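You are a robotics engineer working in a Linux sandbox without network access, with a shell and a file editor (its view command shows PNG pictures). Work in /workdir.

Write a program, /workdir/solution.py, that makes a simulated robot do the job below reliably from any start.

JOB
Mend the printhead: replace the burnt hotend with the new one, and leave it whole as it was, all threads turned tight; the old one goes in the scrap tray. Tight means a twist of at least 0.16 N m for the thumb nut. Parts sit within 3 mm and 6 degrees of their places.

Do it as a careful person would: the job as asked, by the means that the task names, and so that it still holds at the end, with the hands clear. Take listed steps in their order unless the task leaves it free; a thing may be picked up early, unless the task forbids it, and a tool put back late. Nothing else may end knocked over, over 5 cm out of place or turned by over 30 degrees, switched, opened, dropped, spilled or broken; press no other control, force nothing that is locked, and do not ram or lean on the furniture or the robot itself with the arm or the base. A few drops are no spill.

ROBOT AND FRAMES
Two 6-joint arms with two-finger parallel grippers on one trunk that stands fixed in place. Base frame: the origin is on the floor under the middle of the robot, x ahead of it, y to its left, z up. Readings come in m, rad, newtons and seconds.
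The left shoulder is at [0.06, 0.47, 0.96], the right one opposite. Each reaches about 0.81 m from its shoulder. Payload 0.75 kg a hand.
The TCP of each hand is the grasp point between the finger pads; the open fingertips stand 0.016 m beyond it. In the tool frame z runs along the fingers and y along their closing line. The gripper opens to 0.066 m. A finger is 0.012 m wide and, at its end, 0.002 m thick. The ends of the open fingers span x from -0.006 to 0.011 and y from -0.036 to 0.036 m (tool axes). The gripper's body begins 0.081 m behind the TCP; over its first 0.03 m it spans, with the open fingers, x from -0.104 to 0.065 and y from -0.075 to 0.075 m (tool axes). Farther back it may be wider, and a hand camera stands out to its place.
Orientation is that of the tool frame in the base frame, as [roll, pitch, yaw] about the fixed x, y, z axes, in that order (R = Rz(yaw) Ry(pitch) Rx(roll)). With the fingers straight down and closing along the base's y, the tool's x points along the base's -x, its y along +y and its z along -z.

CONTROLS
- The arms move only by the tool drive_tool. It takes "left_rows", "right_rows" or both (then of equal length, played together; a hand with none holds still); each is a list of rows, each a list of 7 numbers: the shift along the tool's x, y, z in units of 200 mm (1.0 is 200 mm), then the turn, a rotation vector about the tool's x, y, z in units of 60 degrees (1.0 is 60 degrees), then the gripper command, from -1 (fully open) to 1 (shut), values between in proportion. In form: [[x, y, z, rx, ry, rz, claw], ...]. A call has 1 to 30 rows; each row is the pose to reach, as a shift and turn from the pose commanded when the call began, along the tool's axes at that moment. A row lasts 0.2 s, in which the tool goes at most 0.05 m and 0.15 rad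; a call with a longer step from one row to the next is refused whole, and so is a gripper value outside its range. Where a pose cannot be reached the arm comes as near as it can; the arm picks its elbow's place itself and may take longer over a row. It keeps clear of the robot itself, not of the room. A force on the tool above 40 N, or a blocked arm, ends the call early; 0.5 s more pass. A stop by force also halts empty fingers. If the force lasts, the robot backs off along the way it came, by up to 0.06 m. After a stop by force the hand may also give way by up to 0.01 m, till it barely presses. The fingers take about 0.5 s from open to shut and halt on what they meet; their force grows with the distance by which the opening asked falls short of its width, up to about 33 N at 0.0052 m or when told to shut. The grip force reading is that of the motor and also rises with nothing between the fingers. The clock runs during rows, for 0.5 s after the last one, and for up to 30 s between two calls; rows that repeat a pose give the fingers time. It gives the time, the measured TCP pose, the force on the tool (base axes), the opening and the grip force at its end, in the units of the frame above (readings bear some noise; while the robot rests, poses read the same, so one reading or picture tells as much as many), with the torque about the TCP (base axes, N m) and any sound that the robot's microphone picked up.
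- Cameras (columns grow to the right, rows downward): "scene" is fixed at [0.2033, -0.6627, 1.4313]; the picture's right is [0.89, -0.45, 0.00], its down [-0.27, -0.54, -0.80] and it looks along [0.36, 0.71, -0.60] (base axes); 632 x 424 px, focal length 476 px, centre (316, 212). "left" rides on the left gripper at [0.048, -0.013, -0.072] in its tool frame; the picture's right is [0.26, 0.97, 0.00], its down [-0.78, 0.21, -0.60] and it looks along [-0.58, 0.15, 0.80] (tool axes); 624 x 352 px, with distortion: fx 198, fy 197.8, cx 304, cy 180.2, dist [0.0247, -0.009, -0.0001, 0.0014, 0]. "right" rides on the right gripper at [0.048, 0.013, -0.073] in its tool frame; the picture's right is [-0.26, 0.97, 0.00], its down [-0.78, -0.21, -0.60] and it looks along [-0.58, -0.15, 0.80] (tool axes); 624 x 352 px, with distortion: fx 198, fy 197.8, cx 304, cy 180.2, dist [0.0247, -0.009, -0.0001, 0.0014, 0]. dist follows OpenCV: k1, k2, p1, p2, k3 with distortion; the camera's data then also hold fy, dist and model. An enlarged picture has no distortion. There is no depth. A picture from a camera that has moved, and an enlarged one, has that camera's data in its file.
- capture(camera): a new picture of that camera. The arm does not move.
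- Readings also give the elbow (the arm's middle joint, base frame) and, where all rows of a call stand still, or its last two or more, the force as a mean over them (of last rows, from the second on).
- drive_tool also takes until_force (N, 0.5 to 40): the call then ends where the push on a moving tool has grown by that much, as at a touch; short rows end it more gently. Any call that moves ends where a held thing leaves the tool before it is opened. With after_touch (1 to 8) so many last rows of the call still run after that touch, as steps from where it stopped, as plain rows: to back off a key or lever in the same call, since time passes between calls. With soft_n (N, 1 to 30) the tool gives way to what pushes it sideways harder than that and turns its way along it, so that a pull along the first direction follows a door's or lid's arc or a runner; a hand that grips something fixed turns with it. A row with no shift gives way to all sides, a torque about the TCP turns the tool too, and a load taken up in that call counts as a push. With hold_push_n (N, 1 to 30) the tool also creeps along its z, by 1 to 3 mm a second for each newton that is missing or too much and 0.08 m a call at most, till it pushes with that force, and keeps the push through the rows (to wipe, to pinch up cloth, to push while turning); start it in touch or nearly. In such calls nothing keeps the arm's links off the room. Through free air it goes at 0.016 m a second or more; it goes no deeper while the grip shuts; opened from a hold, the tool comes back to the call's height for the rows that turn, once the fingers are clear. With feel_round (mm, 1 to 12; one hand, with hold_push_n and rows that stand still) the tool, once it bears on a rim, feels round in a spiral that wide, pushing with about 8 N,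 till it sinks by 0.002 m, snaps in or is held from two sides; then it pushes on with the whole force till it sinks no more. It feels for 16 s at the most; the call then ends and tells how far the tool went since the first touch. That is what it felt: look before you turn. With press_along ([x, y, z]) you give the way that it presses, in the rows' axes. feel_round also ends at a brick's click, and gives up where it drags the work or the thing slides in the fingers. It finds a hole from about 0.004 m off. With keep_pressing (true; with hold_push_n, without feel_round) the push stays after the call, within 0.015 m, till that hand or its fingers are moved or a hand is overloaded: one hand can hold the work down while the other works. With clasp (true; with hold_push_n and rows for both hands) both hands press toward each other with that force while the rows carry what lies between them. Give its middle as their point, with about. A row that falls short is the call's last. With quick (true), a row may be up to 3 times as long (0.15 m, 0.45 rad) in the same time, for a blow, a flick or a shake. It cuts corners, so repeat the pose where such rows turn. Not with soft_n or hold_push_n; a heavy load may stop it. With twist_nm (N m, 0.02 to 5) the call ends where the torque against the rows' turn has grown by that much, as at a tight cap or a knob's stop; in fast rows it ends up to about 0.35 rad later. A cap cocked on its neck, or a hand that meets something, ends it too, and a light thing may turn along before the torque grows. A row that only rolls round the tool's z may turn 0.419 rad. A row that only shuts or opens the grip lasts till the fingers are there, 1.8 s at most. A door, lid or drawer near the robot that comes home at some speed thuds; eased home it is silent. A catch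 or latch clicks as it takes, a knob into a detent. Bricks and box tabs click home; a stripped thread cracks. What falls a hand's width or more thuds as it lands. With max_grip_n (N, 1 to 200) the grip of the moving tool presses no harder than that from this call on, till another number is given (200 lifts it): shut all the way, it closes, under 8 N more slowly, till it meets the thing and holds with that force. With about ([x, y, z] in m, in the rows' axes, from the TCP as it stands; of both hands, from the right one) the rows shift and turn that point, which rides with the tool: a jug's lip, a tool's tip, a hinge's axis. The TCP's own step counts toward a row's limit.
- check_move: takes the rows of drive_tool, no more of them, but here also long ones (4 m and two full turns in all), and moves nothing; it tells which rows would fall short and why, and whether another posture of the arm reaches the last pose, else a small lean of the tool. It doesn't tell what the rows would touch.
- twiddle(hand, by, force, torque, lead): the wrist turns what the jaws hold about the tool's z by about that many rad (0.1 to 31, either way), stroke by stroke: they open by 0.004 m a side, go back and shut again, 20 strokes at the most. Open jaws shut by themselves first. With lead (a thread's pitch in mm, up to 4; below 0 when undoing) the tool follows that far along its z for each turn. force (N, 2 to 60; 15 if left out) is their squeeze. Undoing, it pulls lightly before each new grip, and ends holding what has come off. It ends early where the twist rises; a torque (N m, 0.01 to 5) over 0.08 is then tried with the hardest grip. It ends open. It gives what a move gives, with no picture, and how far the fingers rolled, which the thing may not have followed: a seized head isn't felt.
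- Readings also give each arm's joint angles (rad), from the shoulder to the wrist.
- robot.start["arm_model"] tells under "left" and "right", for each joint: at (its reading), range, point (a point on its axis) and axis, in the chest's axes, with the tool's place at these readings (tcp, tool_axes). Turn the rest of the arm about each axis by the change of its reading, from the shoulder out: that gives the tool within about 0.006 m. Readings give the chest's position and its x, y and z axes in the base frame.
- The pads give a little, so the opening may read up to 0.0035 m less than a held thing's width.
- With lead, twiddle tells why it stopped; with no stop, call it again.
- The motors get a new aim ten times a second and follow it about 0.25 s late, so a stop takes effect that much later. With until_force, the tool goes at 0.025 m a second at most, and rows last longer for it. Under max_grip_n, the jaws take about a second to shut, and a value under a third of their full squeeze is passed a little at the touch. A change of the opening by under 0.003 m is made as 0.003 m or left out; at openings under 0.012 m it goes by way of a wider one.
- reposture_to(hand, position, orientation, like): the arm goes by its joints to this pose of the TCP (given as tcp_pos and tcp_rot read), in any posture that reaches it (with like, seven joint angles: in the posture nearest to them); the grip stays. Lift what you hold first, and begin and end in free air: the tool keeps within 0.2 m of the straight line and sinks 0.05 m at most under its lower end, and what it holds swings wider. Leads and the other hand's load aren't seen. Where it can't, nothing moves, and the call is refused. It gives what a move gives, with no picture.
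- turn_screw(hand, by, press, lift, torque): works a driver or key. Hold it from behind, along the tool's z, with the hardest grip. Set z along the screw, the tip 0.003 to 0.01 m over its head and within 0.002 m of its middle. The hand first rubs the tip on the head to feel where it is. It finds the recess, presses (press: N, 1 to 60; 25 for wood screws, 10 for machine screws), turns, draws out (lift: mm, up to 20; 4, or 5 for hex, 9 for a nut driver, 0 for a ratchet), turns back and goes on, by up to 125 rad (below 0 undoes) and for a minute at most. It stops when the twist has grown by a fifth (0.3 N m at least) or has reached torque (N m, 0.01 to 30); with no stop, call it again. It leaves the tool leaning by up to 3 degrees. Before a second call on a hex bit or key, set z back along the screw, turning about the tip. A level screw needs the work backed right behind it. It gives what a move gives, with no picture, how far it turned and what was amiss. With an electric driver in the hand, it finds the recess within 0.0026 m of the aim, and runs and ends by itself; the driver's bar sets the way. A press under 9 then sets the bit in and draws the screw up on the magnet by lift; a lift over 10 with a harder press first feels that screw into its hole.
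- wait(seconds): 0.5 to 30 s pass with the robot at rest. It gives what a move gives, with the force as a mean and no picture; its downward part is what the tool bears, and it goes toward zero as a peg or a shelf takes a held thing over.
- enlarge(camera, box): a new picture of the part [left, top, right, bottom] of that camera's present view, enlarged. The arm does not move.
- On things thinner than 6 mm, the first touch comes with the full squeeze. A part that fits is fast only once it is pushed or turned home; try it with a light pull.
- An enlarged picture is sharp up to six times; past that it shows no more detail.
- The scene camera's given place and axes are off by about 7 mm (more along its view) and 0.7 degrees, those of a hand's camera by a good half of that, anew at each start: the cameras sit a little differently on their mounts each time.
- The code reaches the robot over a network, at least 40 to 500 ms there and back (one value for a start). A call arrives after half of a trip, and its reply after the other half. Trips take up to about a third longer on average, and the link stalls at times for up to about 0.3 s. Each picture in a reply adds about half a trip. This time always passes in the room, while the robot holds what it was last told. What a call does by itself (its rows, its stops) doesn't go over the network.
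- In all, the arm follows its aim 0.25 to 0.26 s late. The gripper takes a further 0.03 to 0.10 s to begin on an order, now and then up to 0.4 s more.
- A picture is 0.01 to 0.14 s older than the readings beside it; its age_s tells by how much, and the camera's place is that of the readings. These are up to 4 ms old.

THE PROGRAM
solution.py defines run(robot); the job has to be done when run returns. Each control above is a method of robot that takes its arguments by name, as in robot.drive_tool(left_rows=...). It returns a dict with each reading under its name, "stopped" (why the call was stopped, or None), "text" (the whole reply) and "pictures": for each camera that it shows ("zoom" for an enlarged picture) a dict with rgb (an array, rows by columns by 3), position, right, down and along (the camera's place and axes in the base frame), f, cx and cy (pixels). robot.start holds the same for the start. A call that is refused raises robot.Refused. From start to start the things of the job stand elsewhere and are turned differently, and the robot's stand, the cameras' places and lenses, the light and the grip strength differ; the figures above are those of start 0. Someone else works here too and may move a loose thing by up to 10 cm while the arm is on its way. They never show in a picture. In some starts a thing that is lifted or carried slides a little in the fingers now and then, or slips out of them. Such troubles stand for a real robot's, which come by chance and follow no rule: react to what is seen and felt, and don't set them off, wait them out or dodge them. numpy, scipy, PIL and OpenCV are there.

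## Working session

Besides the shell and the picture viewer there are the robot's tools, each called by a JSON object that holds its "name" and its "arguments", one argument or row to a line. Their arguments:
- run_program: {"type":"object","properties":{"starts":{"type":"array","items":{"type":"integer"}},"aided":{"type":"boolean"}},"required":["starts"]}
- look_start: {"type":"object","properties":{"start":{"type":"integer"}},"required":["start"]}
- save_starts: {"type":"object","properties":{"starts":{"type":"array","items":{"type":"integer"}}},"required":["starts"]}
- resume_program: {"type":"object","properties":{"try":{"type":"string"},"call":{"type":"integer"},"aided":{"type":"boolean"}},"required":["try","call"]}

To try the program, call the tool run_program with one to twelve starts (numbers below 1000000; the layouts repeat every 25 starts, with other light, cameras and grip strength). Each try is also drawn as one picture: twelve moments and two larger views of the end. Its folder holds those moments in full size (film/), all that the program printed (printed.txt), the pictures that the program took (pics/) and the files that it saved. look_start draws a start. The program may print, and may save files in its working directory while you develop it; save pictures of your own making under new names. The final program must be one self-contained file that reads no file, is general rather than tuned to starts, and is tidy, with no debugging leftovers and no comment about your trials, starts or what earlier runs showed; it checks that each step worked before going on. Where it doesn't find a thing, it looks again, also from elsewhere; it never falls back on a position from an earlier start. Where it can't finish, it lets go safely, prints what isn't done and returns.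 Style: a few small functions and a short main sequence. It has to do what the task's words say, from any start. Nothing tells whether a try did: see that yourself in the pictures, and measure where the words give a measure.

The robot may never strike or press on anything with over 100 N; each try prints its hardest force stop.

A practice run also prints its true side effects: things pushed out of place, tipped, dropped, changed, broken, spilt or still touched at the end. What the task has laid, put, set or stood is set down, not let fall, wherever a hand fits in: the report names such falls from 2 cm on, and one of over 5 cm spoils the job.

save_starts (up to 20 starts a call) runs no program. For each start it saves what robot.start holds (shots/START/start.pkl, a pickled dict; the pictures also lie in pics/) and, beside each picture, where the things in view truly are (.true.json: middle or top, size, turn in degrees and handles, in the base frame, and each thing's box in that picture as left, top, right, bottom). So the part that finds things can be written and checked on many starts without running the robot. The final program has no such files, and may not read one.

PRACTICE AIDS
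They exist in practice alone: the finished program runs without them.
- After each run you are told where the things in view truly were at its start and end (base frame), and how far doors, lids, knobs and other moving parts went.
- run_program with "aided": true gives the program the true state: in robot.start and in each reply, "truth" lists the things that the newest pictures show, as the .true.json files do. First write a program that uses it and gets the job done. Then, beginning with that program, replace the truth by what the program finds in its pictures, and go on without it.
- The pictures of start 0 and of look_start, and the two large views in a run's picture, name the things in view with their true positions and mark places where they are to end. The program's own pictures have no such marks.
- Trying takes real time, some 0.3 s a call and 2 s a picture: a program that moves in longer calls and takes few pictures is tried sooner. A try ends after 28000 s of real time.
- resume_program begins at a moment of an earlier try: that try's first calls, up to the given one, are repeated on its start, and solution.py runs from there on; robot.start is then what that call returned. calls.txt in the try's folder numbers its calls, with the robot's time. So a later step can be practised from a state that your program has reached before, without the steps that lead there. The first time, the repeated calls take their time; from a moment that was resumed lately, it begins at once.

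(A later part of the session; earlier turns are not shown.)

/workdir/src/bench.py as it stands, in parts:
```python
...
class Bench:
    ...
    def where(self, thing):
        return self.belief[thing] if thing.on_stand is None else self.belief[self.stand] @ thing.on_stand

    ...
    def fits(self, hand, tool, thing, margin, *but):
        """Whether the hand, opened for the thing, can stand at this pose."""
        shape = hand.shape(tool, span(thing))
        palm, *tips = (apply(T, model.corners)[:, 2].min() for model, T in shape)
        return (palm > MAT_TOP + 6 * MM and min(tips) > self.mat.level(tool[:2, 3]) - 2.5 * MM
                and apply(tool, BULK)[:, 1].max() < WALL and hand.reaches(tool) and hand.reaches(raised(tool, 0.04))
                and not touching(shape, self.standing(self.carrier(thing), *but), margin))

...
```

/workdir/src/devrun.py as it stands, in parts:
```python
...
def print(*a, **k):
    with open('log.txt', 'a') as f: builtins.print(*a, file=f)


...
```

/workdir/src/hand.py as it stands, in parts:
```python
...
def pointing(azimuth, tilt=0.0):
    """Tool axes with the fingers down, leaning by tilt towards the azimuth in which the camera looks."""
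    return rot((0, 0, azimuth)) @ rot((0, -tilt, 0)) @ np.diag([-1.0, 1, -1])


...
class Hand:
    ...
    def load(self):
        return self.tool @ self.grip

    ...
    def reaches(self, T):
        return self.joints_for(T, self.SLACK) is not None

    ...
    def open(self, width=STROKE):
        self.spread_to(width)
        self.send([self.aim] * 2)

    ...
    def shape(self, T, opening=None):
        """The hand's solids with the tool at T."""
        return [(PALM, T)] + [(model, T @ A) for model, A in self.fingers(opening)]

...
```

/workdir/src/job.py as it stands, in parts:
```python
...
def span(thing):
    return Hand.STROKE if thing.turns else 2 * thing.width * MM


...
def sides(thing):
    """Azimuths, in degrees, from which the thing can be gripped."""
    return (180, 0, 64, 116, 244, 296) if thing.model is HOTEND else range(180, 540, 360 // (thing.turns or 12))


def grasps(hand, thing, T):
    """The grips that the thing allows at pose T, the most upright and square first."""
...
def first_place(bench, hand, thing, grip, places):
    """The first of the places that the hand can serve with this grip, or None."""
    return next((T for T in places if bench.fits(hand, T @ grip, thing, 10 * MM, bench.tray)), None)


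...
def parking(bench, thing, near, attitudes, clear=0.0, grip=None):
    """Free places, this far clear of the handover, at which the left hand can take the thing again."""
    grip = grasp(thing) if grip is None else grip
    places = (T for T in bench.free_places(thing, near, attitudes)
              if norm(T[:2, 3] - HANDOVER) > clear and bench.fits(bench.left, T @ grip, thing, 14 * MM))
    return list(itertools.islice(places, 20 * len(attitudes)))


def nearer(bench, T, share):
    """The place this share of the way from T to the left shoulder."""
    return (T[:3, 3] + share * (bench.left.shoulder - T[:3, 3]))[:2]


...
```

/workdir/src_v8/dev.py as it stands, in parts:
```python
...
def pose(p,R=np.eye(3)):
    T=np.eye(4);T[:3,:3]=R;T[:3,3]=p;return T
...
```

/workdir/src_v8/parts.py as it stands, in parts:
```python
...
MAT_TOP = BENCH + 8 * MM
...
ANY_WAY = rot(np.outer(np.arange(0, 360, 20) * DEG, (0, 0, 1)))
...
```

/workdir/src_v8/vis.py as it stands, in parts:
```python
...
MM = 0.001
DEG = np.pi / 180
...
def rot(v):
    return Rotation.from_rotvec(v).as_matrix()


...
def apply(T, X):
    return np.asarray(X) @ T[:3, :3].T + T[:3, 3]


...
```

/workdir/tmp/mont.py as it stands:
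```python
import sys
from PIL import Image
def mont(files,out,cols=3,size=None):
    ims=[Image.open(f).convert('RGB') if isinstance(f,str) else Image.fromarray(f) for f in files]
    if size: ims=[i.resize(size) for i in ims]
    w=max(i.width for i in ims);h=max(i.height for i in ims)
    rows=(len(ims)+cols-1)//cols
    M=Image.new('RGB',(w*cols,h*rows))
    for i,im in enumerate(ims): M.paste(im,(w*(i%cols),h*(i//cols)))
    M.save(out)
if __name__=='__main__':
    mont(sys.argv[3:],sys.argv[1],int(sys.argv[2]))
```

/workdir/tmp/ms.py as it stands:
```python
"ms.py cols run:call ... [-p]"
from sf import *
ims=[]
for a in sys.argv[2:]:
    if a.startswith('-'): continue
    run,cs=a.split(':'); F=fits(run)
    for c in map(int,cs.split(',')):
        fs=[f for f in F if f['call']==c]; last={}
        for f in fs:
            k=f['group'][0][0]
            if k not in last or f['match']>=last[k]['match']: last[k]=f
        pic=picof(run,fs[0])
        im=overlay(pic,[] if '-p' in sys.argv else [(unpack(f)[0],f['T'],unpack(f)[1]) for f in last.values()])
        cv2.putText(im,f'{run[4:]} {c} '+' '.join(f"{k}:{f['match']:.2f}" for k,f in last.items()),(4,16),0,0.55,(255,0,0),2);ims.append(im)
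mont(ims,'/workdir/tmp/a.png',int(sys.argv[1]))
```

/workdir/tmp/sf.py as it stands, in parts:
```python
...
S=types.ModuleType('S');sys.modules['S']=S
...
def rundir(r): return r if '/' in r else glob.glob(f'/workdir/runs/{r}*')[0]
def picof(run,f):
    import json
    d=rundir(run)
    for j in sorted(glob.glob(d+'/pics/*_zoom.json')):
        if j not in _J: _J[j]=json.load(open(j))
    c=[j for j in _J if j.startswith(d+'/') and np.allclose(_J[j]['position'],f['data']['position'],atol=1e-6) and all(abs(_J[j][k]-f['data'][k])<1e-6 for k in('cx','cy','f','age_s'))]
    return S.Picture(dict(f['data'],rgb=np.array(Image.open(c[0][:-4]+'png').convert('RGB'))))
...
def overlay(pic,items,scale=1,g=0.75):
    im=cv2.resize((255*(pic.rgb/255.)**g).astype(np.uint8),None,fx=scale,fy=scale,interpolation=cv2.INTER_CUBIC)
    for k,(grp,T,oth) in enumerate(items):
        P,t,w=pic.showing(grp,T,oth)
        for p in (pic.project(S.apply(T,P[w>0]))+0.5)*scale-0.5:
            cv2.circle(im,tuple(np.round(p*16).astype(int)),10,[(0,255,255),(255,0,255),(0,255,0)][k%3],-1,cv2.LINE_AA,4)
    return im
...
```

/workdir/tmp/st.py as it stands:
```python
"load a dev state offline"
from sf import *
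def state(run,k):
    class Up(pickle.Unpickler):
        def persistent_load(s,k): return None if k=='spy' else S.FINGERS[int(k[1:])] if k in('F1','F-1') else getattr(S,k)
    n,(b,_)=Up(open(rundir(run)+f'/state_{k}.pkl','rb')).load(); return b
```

```bash
cd /workdir/runs; for d in 042_*; do echo "-- $d"; grep -E 'DROP |rummage|recognise|Trying again|> rake|> pick_up|===|inspect' $d/log.txt | grep -v 'Trying again: DROPPED' | awk '/^===/{s=$0; next} /DROP /{on=1; print s} on{print}' | cut -c1-175 | head -24; done
```

```text
-- 042_start41
=== 1 take_off thumb nut
  DROP 70 thumb nut from [-27. -25.  96.] to (array([ 119., -791., -733.]), 0) (array([-11., -22.,  81.]), 0) stand [([0.529, 0.386, 0.782], -90.0)]
  inspect 77 thumb nut 0.39 None
  recognise 78 thumb nut [529. 405. 824.] True 172 [([-0.259, 0.282, 0.006], 0), ([0.509, 0.416, 0.821], 0)]
  rummage 78 thumb nut True 4.3
> pick_up call 78 t=168.2 left thumb nut
Trying again: the fingers did not close on the thumb nut.
> pick_up call 93 t=223.0 left thumb nut
=== 2 take_off thumb nut
  DROP 138 thumb nut from [-29. -30. 110.] to (array([ 115., -791., -734.]), 0) (array([ 172., -298., -727.]), 87) stand [([0.528, 0.386, 0.782], -90.0)]
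  inspect 146 thumb nut 0.53 None
  rummage 146 thumb nut False 3.6
  recognise 151 thumb nut [534. 355. 794.] False False [([-0.259, 0.282, 0.006], 0), ([0.012, -0.281, 0.012], 90)]
  recognise 154 thumb nut [536. 355. 794.] False False [([-0.259, 0.282, 0.006], 0), ([0.012, -0.281, 0.012], 90)]
  recognise 157 thumb nut [533. 356. 794.] False False [([-0.259, 0.282, 0.006], 0), ([0.012, -0.281, 0.012], 90)]
  recognise 162 thumb nut [536. 355. 794.] False False [([-0.259, 0.282, 0.006], 0), ([0.012, -0.281, 0.012], 90)]
  recognise 165 thumb nut [533. 356. 794.] False False [([-0.259, 0.282, 0.006], 0), ([0.012, -0.281, 0.012], 90)]
  recognise 168 thumb nut [533. 355. 794.] False False [([-0.259, 0.282, 0.006], 0), ([0.012, -0.281, 0.012], 90)]
  recognise 171 thumb nut [534. 355. 794.] False False [([-0.259, 0.282, 0.006], 0), ([0.012, -0.281, 0.012], 90)]
  recognise 176 thumb nut [535. 358. 794.] False False [([-0.259, 0.282, 0.006], 0), ([0.012, -0.281, 0.012], 90)]
-- 042_start42
=== 1 take_off thumb nut
  DROP 122 thumb nut from [-19.   3.  98.] to (array([-19.,   4.,  81.]), 0) (array([-19., -20.,  81.]), 0) stand [([0.515, 0.286, 0.782], -65.0)]
  inspect 130 thumb nut 0.41 None
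  recognise 131 thumb nut [507. 315. 821.] True 6 [([0.506, 0.314, 0.821], 0), ([0.484, 0.304, 0.821], 0)]
  rummage 131 thumb nut True 5.6
> pick_up call 131 t=314.5 left thumb nut
> pick_up call 148 t=351.5 left thumb nut
=== 2 take_off thumb nut
  DROP 194 thumb nut from [ -3. -45.  93.] to (array([-122.,  -29.,    6.]), 0) (array([ -5., -61.,  12.]), 90) stand [([0.515, 0.285, 0.782], -65.0)]
  inspect 202 thumb nut 0.67 None
  recognise 203 thumb nut [506. 296. 835.] True 178 [([0.433, 0.393, 0.746], 0), ([0.453, 0.273, 0.752], 90)]
  rummage 203 thumb nut True 4.6
> pick_up call 203 t=465.6 left thumb nut
Trying again: the fingers did not close on the thumb nut.
> pick_up call 216 t=521.6 left thumb nut
Trying again: the fingers did not close on the thumb nut.
> pick_up call 227 t=566.2 left thumb nut
Trying again: the fingers did not close on the thumb nut.
> pick_up call 238 t=610.5 left thumb nut
-- 042_start43
=== 1 take_off thumb nut
  DROP 64 thumb nut from [18. 18. 89.] to (array([-4., -2., 81.]), 180) (array([-21., -17.,  81.]), 0) stand [([0.556, 0.349, 0.782], -118.0)]
  inspect 72 thumb nut 0.34 None
  recognise 73 thumb nut [555. 362. 821.] True 179 [([0.558, 0.362, 0.821], 180), ([0.553, 0.385, 0.821], 0)]
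  rummage 73 thumb nut True 7.8
> rake call 73 t=177.4 left thumb nut
  recognise 83 thumb nut [536. 312. 794.] False False [([0.538, 0.354, 0.821], 180), ([0.553, 0.385, 0.821], 0)]
  recognise 88 thumb nut [536. 311. 794.] False False [([0.538, 0.354, 0.821], 180), ([0.553, 0.385, 0.821], 0)]
  recognise 93 thumb nut [536. 312. 794.] False False [([0.538, 0.354, 0.821], 180), ([0.553, 0.385, 0.821], 0)]
  recognise 96 thumb nut [534. 313. 794.] False False [([0.538, 0.354, 0.821], 180), ([0.553, 0.385, 0.821], 0)]
  recognise 99 thumb nut [534. 312. 794.] False False [([0.538, 0.354, 0.821], 180), ([0.553, 0.385, 0.821], 0)]
  recognise 102 thumb nut [536. 312. 794.] False False [([0.538, 0.354, 0.821], 180), ([0.553, 0.385, 0.821], 0)]
  recognise 107 thumb nut [534. 315. 794.] False False [([0.538, 0.354, 0.821], 180), ([0.553, 0.385, 0.821], 0)]
-- 042_start44
=== 1 take_off thumb nut
  DROP 75 thumb nut from [23.  0. 95.] to (array([21.,  3., 81.]), 0) (array([-22., -18.,  81.]), 0) stand [([0.57, 0.381, 0.782], -130.0)]
  inspect 82 thumb nut 0.28 None
  recognise 83 thumb nut [561. 370. 820.] True 2 [([0.563, 0.371, 0.821], 0), ([0.574, 0.417, 0.821], 0)]
  rummage 83 thumb nut True 6.8
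> pick_up call 83 t=184.2 left thumb nut
> pick_up call 98 t=228.5 left thumb nut
> pick_up call 142 t=332.1 left fan guard
=== 3 take_off fan guard
  DROP 154 fan guard from [-0. -2. 92.] to (array([-1.,  2., 71.]), 0) stand [([0.57, 0.381, 0.782], -130.0)]
  inspect 161 fan guard 1.00 [ 0.98 -0.39  0.57  0.01  0.25 -0.28]
> pick_up call 161 t=359.5 left fan guard
> pick_up call 176 t=382.4 left fan
=== 4 take_off fan
  DROP 190 fan from [39. -7. 94.] to (array([38., -6., 63.]), 0) stand [([0.57, 0.381, 0.782], -130.0)]
  inspect 197 fan 0.71 [ 1.44 -1.88 -2.85  2.45  1.73  0.18]
> pick_up call 197 t=415.4 left fan
Trying again: the stand is not where it was.
  recognise 215 stand [555. 333. 796.] False False [([0.57, 0.381, 0.782], 0)]
  recognise 218 stand [544. 324. 796.] False False [([0.57, 0.381, 0.782], 0)]
  recognise 219 stand [522. 339. 796.] True 0 [([0.57, 0.381, 0.782], 0)]
> pick_up call 219 t=453.0 left fan
Trying again: the stand is not where it was.
  recognise 237 stand [555. 331. 796.] False False [([0.57, 0.381, 0.782], 0)]
-- 042_start45
=== 1 take_off thumb nut
  DROP 60 thumb nut from [-38. -43. 100.] to (array([ -35., -116.,    6.]), 180) (array([-19., -23.,  81.]), 0) stand [([0.516, 0.285, 0.782], -99.0)]
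  recognise 68 thumb nut [418. 356. 749.] True 179 [([0.413, 0.35, 0.746], 180), ([0.501, 0.318, 0.821], 0)]
> pick_up call 68 t=168.7 left thumb nut
> pick_up call 111 t=274.0 left fan guard
> pick_up call 127 t=299.6 left fan
=== 4 take_off fan
  DROP 141 fan from [-57. -33.  92.] to (array([-57., -36.,  99.]), 0) stand [([0.515, 0.285, 0.782], -99.0)]
  recognise 149 fan [460. 454. 750.] True 0 [([0.493, 0.357, 0.839], 0)]
> pick_up call 149 t=334.3 left clamp plate
> pick_up call 166 t=368.7 left air duct
> pick_up call 185 t=401.8 left burnt hotend
  recognise 205 burnt hotend [481.  63. 764.] True 0 [([0.517, 0.302, 0.772], 90)]
> pick_up call 205 t=439.5 right burnt hotend
> pick_up call 231 t=498.0 left new hotend
> pick_up call 253 t=549.2 left new hotend
  inspect 284 new hotend 0.98 [-0.    0.22 -0.36 -0.41 -0.07 -0.06]
> pick_up call 284 t=603.6 left air duct
=== 10 put_on air duct
  DROP 297 air duct from [-60.  23.  93.] to (array([-38.,  -3.,  36.]), 0) stand [([0.515, 0.285, 0.782], -99.0)]
  inspect 303 air duct 0.37 None
  rummage 303 air duct False 5.7
  recognise 306 air duct [621. 413. 762.] False False [([0.523, 0.334, 0.776], 0)]
  recognise 309 air duct [620. 413. 762.] False False [([0.523, 0.334, 0.776], 0)]
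-- 042_start46
=== 1 take_off thumb nut
  DROP 74 thumb nut from [ 17. -48.  94.] to (array([ 16., -46.,  22.]), 0) (array([-20., -17.,  81.]), 0) stand [([0.583, 0.28, 0.782], -106.0)]
  inspect 81 thumb nut 0.30 None
  rummage 81 thumb nut False 3.7
  recognise 84 thumb nut [536. 287. 764.] False False [([0.534, 0.287, 0.762], 0), ([0.572, 0.314, 0.821], 0)]
  recognise 87 thumb nut [539. 288. 764.] False False [([0.534, 0.287, 0.762], 0), ([0.572, 0.314, 0.821], 0)]
  recognise 92 thumb nut [531. 284. 761.] True 0 [([0.534, 0.287, 0.762], 0), ([0.572, 0.314, 0.821], 0)]
> rake call 92 t=195.2 left thumb nut
Trying again: stopped in row 7 (left hand): the force on the tool passed its limit at 56 N (the readings are from after the stop); the commanded pose is now the measured one.
> rake call 103 t=226.2 left thumb nut
  recognise 111 thumb nut [495. 301. 749.] False False [([0.493, 0.299, 0.752], 90), ([0.576, 0.312, 0.821], 0)]
  recognise 114 thumb nut [493. 299. 749.] False False [([0.493, 0.299, 0.752], 90), ([0.576, 0.312, 0.821], 0)]
  recognise 117 thumb nut [493. 297. 749.] True 91 [([0.493, 0.299, 0.752], 90), ([0.576, 0.312, 0.821], 0)]
> pick_up call 117 t=260.2 left thumb nut
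> pick_up call 137 t=310.2 left thumb nut
> pick_up call 152 t=339.7 left thumb nut
> pick_up call 170 t=372.8 left thumb nut
> pick_up call 186 t=403.2 left thumb nut
> pick_up call 200 t=430.8 left thumb nut
> pick_up call 216 t=459.9 left thumb nut
Trying again: the left hand cannot get hold of the thumb nut.
> pick_up call 238 t=499.6 left thumb nut
=== 2 take_off thumb nut
  DROP 282 thumb nut from [-19. -28.  94.] to (array([203., -80.,  20.]), 90) (array([-18., -81.,   6.]), 180) stand [([0.586, 0.278, 0.782], -104.0)]
-- 042_start47
=== 1 take_off thumb nut
  DROP 66 thumb nut from [ -3. -39. 100.] to (array([ -12., -108.,    6.]), 180) (array([-23., -24.,  81.]), 0) stand [([0.567, 0.366, 0.782], -74.0)]
  inspect 73 thumb nut 0.37 None
  recognise 74 thumb nut [564. 373. 830.] True 172 [([0.462, 0.355, 0.746], 180), ([0.54, 0.389, 0.821], 0)]
  rummage 74 thumb nut True 4.8
> pick_up call 74 t=177.5 left thumb nut
Trying again: the fingers did not close on the thumb nut.
> pick_up call 86 t=232.1 left thumb nut
Trying again: the fingers did not close on the thumb nut.
> pick_up call 101 t=286.5 left thumb nut
Trying again: the fingers did not close on the thumb nut.
> pick_up call 112 t=332.5 left thumb nut
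-- 042_start49
=== 4 take_off fan
  DROP 141 fan from [-8. 35. 94.] to (array([ 10., 105.,   7.]), 180) stand [([0.517, 0.344, 0.782], -64.0)]
  inspect 148 fan 0.84 [-1.22 -2.09 -1.9   1.18 -2.18 -0.05]
> pick_up call 148 t=350.8 left fan
Trying again: the fingers did not close on the fan.
> pick_up call 161 t=379.9 left fan
Trying again: the fingers did not close on the fan.
> pick_up call 171 t=398.1 left fan
Trying again: the fingers did not close on the fan.
> pick_up call 184 t=422.7 left fan
```

```bash
cd /workdir/runs; sed -n '/> pick_up call 117/,/> pick_up call 200/p' 042_start46/log.txt | cut -c1-150; echo; sed -n '/DROP 282/,$p' 042_start46/log.txt | grep -v '^  match\|survey\|recover' | cut -c1-190 | head -24; echo; sed -n '/DROP 297/,$p' 042_start45/log.txt | grep -v '^  match\|survey\|recover\|False False' | cut -c1-170 | head -30
```

```text
> pick_up call 117 t=260.2 left thumb nut
  match 120 thumb nut 0.99 [-1.    0.11 -1.72] [0.52 0.81 0.15] f=892
  match 122 thumb nut 1.00 [ 0.06 -0.1  -0.59] [-0.94  0.6   0.1 ] f=892
  load 131 thumb nut 1.00 [0.33 0.05 0.2 ] [-0.01 -0.57  0.06] open 0.0223
> set_down call 131 t=300.6 left
  load 133 thumb nut 1.00 [-0.04 -0.01  0.05] [-0.02 -0.39  0.08] open 0.0223
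  match 137 thumb nut 0.98 [-0.19 -0.35 -1.11] [ 0.08  0.07 -0.51] f=893
> pick_up call 137 t=310.2 left thumb nut
  match 139 thumb nut 1.00 [ 0.34 -0.31  0.07] [-0.04 -0.02 -0.04] f=893
  match 141 thumb nut 1.00 [-0.09 -0.03 -0.48] [ 0.04  0.06 -0.01] f=893
  load 146 thumb nut 1.00 [-0.42  0.03  0.24] [-0.   -0.81  0.01] open 0.0221
> set_down call 146 t=332.4 left
  load 148 thumb nut 1.00 [-0.09  0.04  0.18] [-0.   -0.18 -0.02] open 0.0221
  match 152 thumb nut 1.00 [ 0.17 -0.47 -0.05] [-0.01  0.   -0.12] f=894
> pick_up call 152 t=339.7 left thumb nut
  match 154 thumb nut 0.99 [ 0.02 -0.27  0.05] [-0.02  0.01 -0.01] f=894
  match 156 thumb nut 1.00 [ 0.02  0.2  -0.14] [0.01 0.04 0.02] f=903
  load 164 thumb nut 1.00 [-0.18  0.09  0.04] [-0.   -0.61  0.01] open 0.0221
> set_down call 164 t=365.5 left
  load 166 thumb nut 1.00 [-0.04  0.07  0.11] [-0.  -0.2  0. ] open 0.0221
  match 170 thumb nut 1.00 [0.47 0.3  0.  ] [ 0.01  0.01 -0.15] f=894
> pick_up call 170 t=372.8 left thumb nut
  match 172 thumb nut 0.99 [0.05 0.1  0.03] [ 0.01  0.02 -0.03] f=893
  match 174 thumb nut 1.00 [-0.12  0.16 -0.16] [ 0.02  0.05 -0.04] f=892
  load 180 thumb nut 1.00 [-0.59  0.08 -0.03] [-0.   -0.65 -0.05] open 0.0221
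> set_down call 180 t=395.7 left
  load 182 thumb nut 1.00 [-0.09  0.07  0.09] [ 0.   -0.02  0.  ] open 0.0221
  match 186 thumb nut 1.00 [ 0.24 -1.18  0.13] [-0.06 -0.03  0.17] f=894
> pick_up call 186 t=403.2 left thumb nut
  match 188 thumb nut 0.99 [ 0.09  0.14 -0.08] [0.01 0.02 0.03] f=893
  match 190 thumb nut 1.00 [ 0.47 -0.48  0.15] [-0.05 -0.04  0.07] f=893
  load 194 thumb nut 1.00 [-0.68 -0.02  0.25] [ 0.01 -0.74  0.  ] open 0.0221
> set_down call 194 t=423.3 left
  load 196 thumb nut 1.00 [-0.14  0.02  0.23] [ 0.01 -0.27 -0.04] open 0.0221
  match 200 thumb nut 0.99 [ 0.23  0.66 -0.13] [ 0.04  0.03 -0.24] f=894
> pick_up call 200 t=430.8 left thumb nut

  DROP 282 thumb nut from [-19. -28.  94.] to (array([203., -80.,  20.]), 90) (array([-18., -81.,   6.]), 180) stand [([0.586, 0.278, 0.782], -104.0)]
Trying again: DROPPED.
  inspect 290 thumb nut 0.48 None
  recognise 291 thumb nut [579. 289. 831.] True 171 [([0.451, 0.115, 0.76], 90), ([0.511, 0.327, 0.746], 180)]
  rummage 291 thumb nut True 4.9
    thumb nut at [578.   290.06 842.59] -2.3 | true ([0.511, 0.327, 0.746], 167.0, 180)
== checkpoint 3 call 291 time 616.7 cpu 141 05:49:33
=== 3 take_off fan guard
> pick_up call 291 t=616.7 left fan guard
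  load 302 fan guard 1.00 [ 0.13 -0.05  0.21] [ 0.24  0.12 -0.2 ] open 0.053
> set_down call 302 t=639.1 left
  DROP 305 fan guard from [  1. -21. 118.] to (array([  7., -93.,  11.]), 165) stand [([0.586, 0.278, 0.782], -104.0)]
Trying again: DROPPED.
  inspect 311 fan guard 0.81 [-0.24 -1.34 -1.14  1.92  1.04  0.28]
> pick_up call 311 t=653.5 left fan guard
Trying again: the fingers did not close on the fan guard.
> pick_up call 325 t=678.4 left fan guard
Trying again: the fingers did not close on the fan guard.
> pick_up call 338 t=698.4 left fan guard
Trying again: the fingers did not close on the fan guard.
> pick_up call 351 t=718.1 left fan guard
Traceback (most recent call last):
  File "solution.py", line 1814, in run
    try: main(spy)

  DROP 297 air duct from [-60.  23.  93.] to (array([-38.,  -3.,  36.]), 0) stand [([0.515, 0.285, 0.782], -99.0)]
Trying again: DROPPED.
  inspect 303 air duct 0.37 None
  rummage 303 air duct False 5.7
  recognise 312 air duct [615. 411. 762.] True 179 [([0.523, 0.334, 0.776], 0)]
> pick_up call 312 t=659.1 left air duct
  load 324 air duct 0.88 [-0.07 -0.23 -0.23] [-0.25  0.09  0.56] open 0.0512
> set_down call 324 t=696.5 left
  load 327 air duct 0.98 [0.04 0.05 0.06] [ 0.16  0.03 -0.03] open 0.0512
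> pick_up call 331 t=711.2 left air duct
  load 342 air duct 0.98 [ 0.82 -0.19 -0.39] [-0.15  0.34 -0.08] open 0.0512
> set_down call 342 t=747.5 left
  load 344 air duct 0.98 [-0.   -0.01  0.01] [-0.06  0.02 -0.04] open 0.0512
> pick_up call 348 t=757.1 left air duct
  load 358 air duct 0.97 [ 0.2  -0.12 -0.18] [0.03 0.38 0.06] open 0.0512
> set_down call 358 t=787.8 left
  load 361 air duct 0.98 [-0.    0.   -0.01] [0.05 0.09 0.05] open 0.0512
> pick_up call 365 t=801.9 left air duct
  load 375 air duct 0.97 [ 0.2  -0.11 -0.26] [0.08 0.67 0.07] open 0.0512
> set_down call 375 t=828.2 left
  load 377 air duct 0.98 [-0.01  0.    0.01] [ 0.01  0.01 -0.01] open 0.0512
> pick_up call 381 t=837.0 left air duct
  load 393 air duct 0.98 [-0.19  0.03 -0.67] [ 0.31  0.88 -0.18] open 0.0512
> set_down call 393 t=867.6 left
  load 395 air duct 0.98 [ 0.    0.01 -0.01] [0.04 0.04 0.  ] open 0.0512
> pick_up call 399 t=876.3 left air duct
  load 407 air duct 0.98 [ 0.48 -0.07  0.19] [0.09 0.37 0.09] open 0.0512
> set_down call 407 t=899.6 left
  load 409 air duct 0.98 [-0.01 -0.01  0.  ] [0.02 0.01 0.01] open 0.0512
> pick_up call 413 t=908.6 left air duct
```

```bash
cd /workdir/tmp; OMP_NUM_THREADS=1 python3 ms.py 3 042_start44:197 042_start45:303 042_start46:81,137 042_start47:74 042_start49:148
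```

```text
(no output)
```

View /workdir/tmp/a.png

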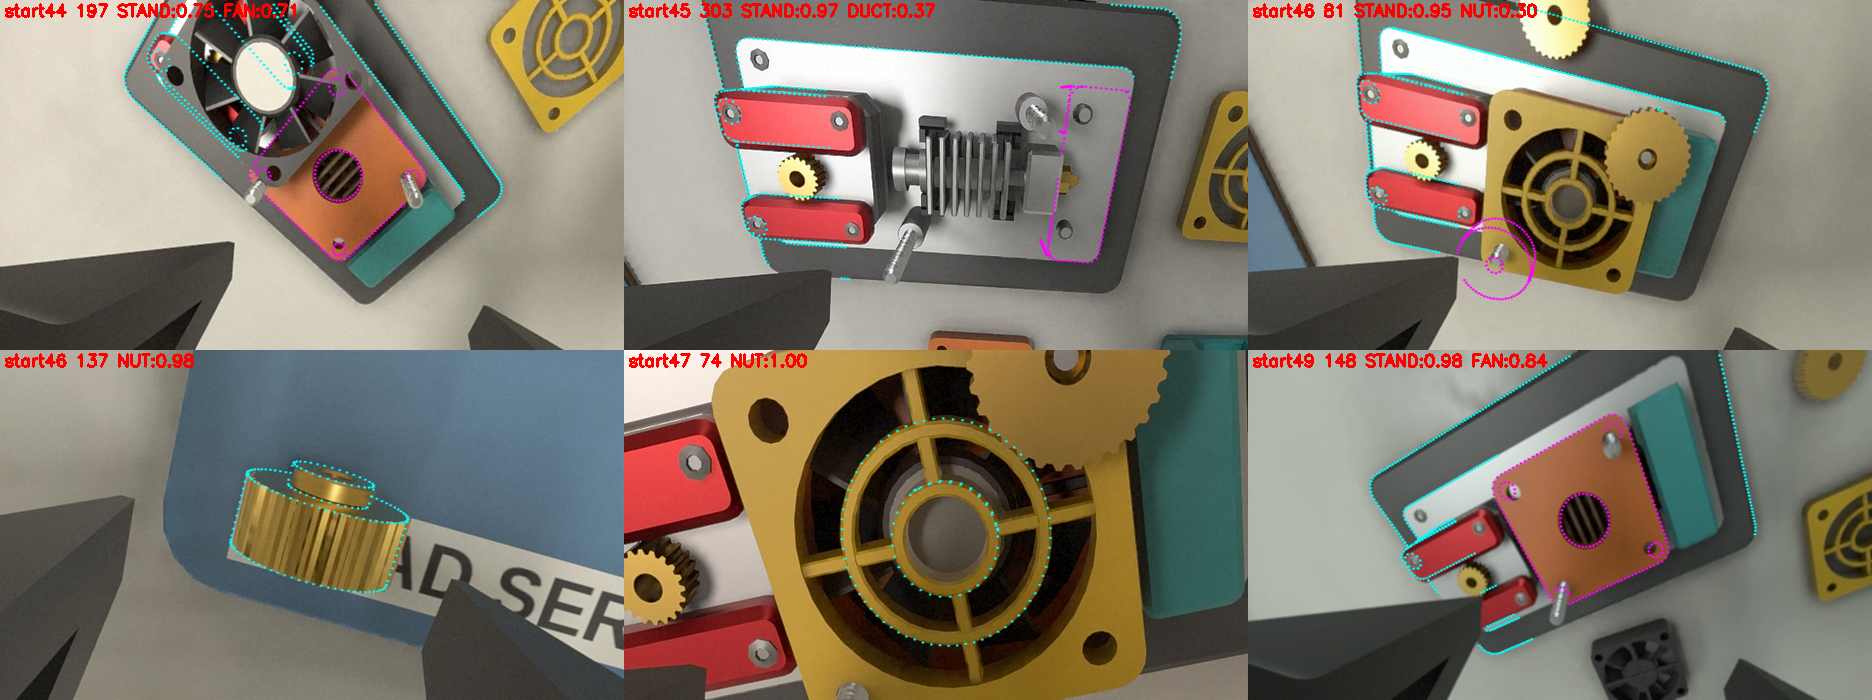

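```bash
cd /workdir/tmp; cat fuzz.py; cat > q20.py <<'E'
from st import *
globals().update({k:v for k,v in S.__dict__.items() if not k.startswith('__')})
b=state('042_start46',2); h=b.left; nut=b.nuts[0]; print(b.where(nut).round(3))
for lean in (30,40,45,50,55):
    for az in (0,30,60,90,120,150,180):
        ok=[r for r in np.arange(0.34,0.76,0.02) if h.reaches(pose(h.shoulder*(1,1,0)+(r,0,0.765),pointing(az*DEG,lean*DEG)@rot((0,0,-az*DEG*0+0.5))))]
        print(lean,az,(round(min(ok),2),round(max(ok),2)) if ok else None,end=' | ')
    print()
T=b.where(nut)
side = min(np.multiply(sides(nut), DEG), key=lambda a: T[2, :2] @ (np.cos(a), np.sin(a)))
P=parking(b,nut,nearer(b,T,0.3),ANY_WAY); print(len(P),P[0][:3,3],P[-1][:3,3])
for g in grasps(h,nut,T):
    if b.fits(h,T@g,nut,3*MM):
        lean=np.arccos(-(T@g)[2,2])/DEG; own=np.arccos(-g[2,2])/DEG
        if own<58:
            A=P[0]@g; sh=h.shape(A,span(nut))
            print(round(lean),round(own),[round((apply(X,m.corners)[:,2].min()-MAT_TOP)*1e3) for m,X in sh],sum(h.reaches(Q@g) for Q in P[:18]),first_place(b,h,nut,g,P) is not None)
E
OMP_NUM_THREADS=1 python3 q20.py | head -50
```

```text
from mock import *
import mock
worst=[0,None]
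_send=Hand.send
KNOB=np.array([(-104,y,z) for y in(-15,15) for z in(-81,-170)]+[(x,y,-90) for x in(-30,30) for y in(-75,75)]+[(65,y,-90) for y in(-30,30)])*MM
def send(s,aims,**k):
    for q in aims:
        y=apply(s.chain.forward(q)[0],KNOB)[:,1].max()
        if y>worst[0]: worst[:]=y,sys._getframe(3).f_code.co_name+'/'+sys._getframe(4).f_code.co_name
    _send(s,aims,**k)
Hand.send=send
raked=[]
def rk(b,h,th,away=None):
    raked.append(th.name); raise Trouble('rake '+th.name)
S.rake=rk
seed=int(sys.argv[1]); rng=np.random.default_rng(seed)
for n in map(int,sys.argv[2:]):
    m,b,t=setup(n); mock.note=[]; worst[:]=0,None
    g=t['print head board'];b.mat.rim=(apply(planar(*g['centre'],g['yaw']*DEG),outline(540,300,1,0,n=2)*MM)[:,:2]/MM).astype(np.float32)
    out=[]
    try:
        for step,*a in plan(b):
            if step in(put_on,tighten) and a[0] is not b.new and b.where(a[0])[1,3]>0.44:
                th=a[0];T=b.where(th)
                for k in range(200):
                    d=rng.normal(size=2)*0.5+(0,1); d*=rng.uniform(.06,.1)/norm(d); p=T[:2,3]+d
                    A=planar(*p,BENCH,yaw_of(T)+rng.uniform(-.5,.5))
                    if p[0]>0.4 and apply(A,th.model.corners)[:,1].max()<0.625 and not touching([(th.model,A)],b.standing(th),5*MM):
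                        b.note(th,A,1,1); out.append((th.name,*(p*100).round().astype(int).tolist())); break
            step(b,*a)
        print(n,out,'ok',round(worst[0],3),worst[1],m.calls,flush=True)
    except Trouble as e: print(n,out,'TROUBLE',e,step.__name__,[x.name for x in a],round(worst[0],3),worst[1],flush=True)
[[ 0.   -0.   -1.    0.45]
 [-0.    1.   -0.    0.11]
 [ 1.    0.    0.    0.76]
 [ 0.    0.    0.    1.  ]]
30 0 (np.float64(0.56), np.float64(0.68)) | 30 30 (np.float64(0.34), np.float64(0.66)) | 30 60 (np.float64(0.34), np.float64(0.62)) | 30 90 (np.float64(0.34), np.float64(0.58)) | 30 120 (np.float64(0.34), np.float64(0.52)) | 30 150 (np.float64(0.34), np.float64(0.5)) | 30 180 (np.float64(0.34), np.float64(0.48)) | 
40 0 (np.float64(0.66), np.float64(0.7)) | 40 30 (np.float64(0.34), np.float64(0.68)) | 40 60 (np.float64(0.34), np.float64(0.64)) | 40 90 (np.float64(0.34), np.float64(0.56)) | 40 120 (np.float64(0.34), np.float64(0.5)) | 40 150 (np.float64(0.34), np.float64(0.46)) | 40 180 (np.float64(0.34), np.float64(0.44)) | 
45 0 (np.float64(0.7), np.float64(0.72)) | 45 30 (np.float64(0.34), np.float64(0.7)) | 45 60 (np.float64(0.34), np.float64(0.62)) | 45 90 (np.float64(0.34), np.float64(0.56)) | 45 120 (np.float64(0.34), np.float64(0.48)) | 45 150 (np.float64(0.34), np.float64(0.44)) | 45 180 (np.float64(0.34), np.float64(0.44)) | 
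50 0 None | 50 30 (np.float64(0.34), np.float64(0.7)) | 50 60 (np.float64(0.34), np.float64(0.62)) | 50 90 (np.float64(0.34), np.float64(0.54)) | 50 120 (np.float64(0.34), np.float64(0.48)) | 50 150 (np.float64(0.34), np.float64(0.42)) | 50 180 (np.float64(0.34), np.float64(0.42)) | 
55 0 None | 55 30 (np.float64(0.34), np.float64(0.7)) | 55 60 (np.float64(0.34), np.float64(0.62)) | 55 90 (np.float64(0.34), np.float64(0.54)) | 55 120 (np.float64(0.34), np.float64(0.46)) | 55 150 (np.float64(0.34), np.float64(0.42)) | 55 180 (np.float64(0.34), np.float64(0.4)) | 
360 [0.43 0.22 0.74] [0.44 0.17 0.74]
35 55 [-9, -6, -6] 10 False
35 55 [-9, -6, -6] 10 False
35 55 [-9, -6, -6] 9 False
40 50 [-1, -6, -6] 12 False
36 55 [-9, -6, -6] 10 False
36 55 [-9, -6, -6] 10 False
40 50 [-1, -6, -6] 11 False
40 50 [-1, -6, -6] 12 False
37 55 [-9, -6, -6] 10 False
37 55 [-9, -6, -6] 10 False
```

```bash
cd /workdir/tmp; OMP_NUM_THREADS=1 python3 - <<'E'
from sf import *
ims=[]
for run,c in (('042_start46',311),('042_start46',313),('042_start49',148),('042_start49',150),('042_start45',312),('042_start45',331)):
    fs=[f for f in fits(run) if f['call']==c]
    if fs: ims.append(overlay(picof(run,fs[0]),[]))
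mont(ims,'a.png',3)
E
```

```text
(no output)
```

View /workdir/tmp/a.png

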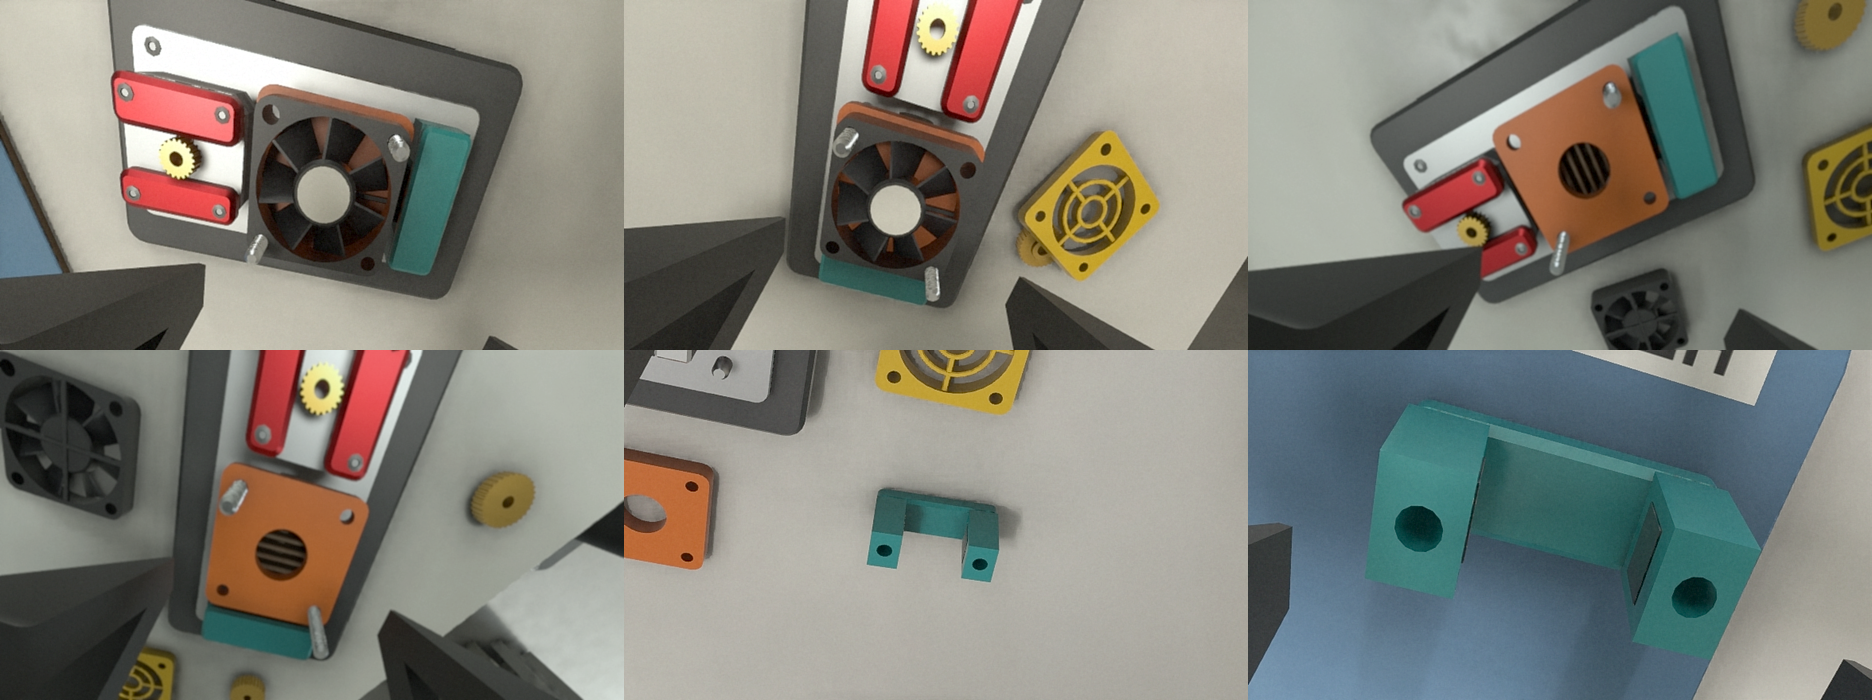

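```bash
cd /workdir/tmp; OMP_NUM_THREADS=1 python3 - <<'E'
from sf import *
import json
for run in ('042_start47','042_start49','042_start45'):
    out=[]
    fs=sorted(glob.glob(rundir(run)+'/pics/*.png'))
    for f in fs[:3]+fs[3::max(1,len(fs)//14)]:
        im=np.array(Image.open(f).convert('RGB')).astype(float); l=im.sum(2); w=np.median(im[l>=np.percentile(l,90)],0)
        out.append(f"{f.split('/')[-1][:6]}:{json.load(open(f[:-3]+'json'))['f']:.0f}:{'/'.join(str(int(v)) for v in w)}")
    print(run,*out)
E
```

```text
042_start47 000_le:198:197/181/161 000_ri:198:174/160/141 000_sc:413:199/183/162 002_zo:486:165/151/135 006_zo:522:158/144/128 012_zo:438:178/163/142 019_zo:193:182/167/149 023_zo:390:183/168/151 030_zo:193:175/161/142 032_zo:891:185/170/151 037_zo:272:169/155/138 051_zo:336:168/154/138 059_zo:339:168/154/138 070_zo:341:180/165/148 082_zo:273:169/155/138 095_zo:418:186/171/154 100_zo:893:156/140/125 114_zo:893:145/130/115 131_zo:893:152/136/121 143_zo:892:148/135/120
042_start49 000_le:198:166/173/161 000_ri:198:171/164/146 000_sc:541:212/203/182 002_zo:486:179/170/151 012_zo:429:155/146/127 023_zo:388:139/145/134 034_zo:301:161/168/160 054_zo:369:165/171/159 071_zo:371:168/174/161 085_zo:892:111/116/105 099_zo:334:154/160/148 123_zo:336:170/177/164 138_zo:798:150/155/144 151_zo:349:154/160/149 161_zo:334:154/160/150 181_zo:396:160/166/154 199_zo:306:155/161/151 224_zo:307:167/174/163
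042_start45 000_le:198:195/192/180 000_ri:198:187/180/168 000_sc:582:199/200/192 002_zo:483:163/155/146 061_zo:293:175/172/162 140_zo:893:156/152/142 202_zo:391:161/160/157 267_zo:612:138/168/202 337_zo:570:147/143/133 399_zo:704:167/164/154 465_zo:766:147/145/134 531_zo:758:145/143/133 594_zo:500:141/138/128 663_zo:496:150/147/140 720_zo:690:133/130/122 788_zo:775:152/150/139 857_zo:757:132/130/121
```

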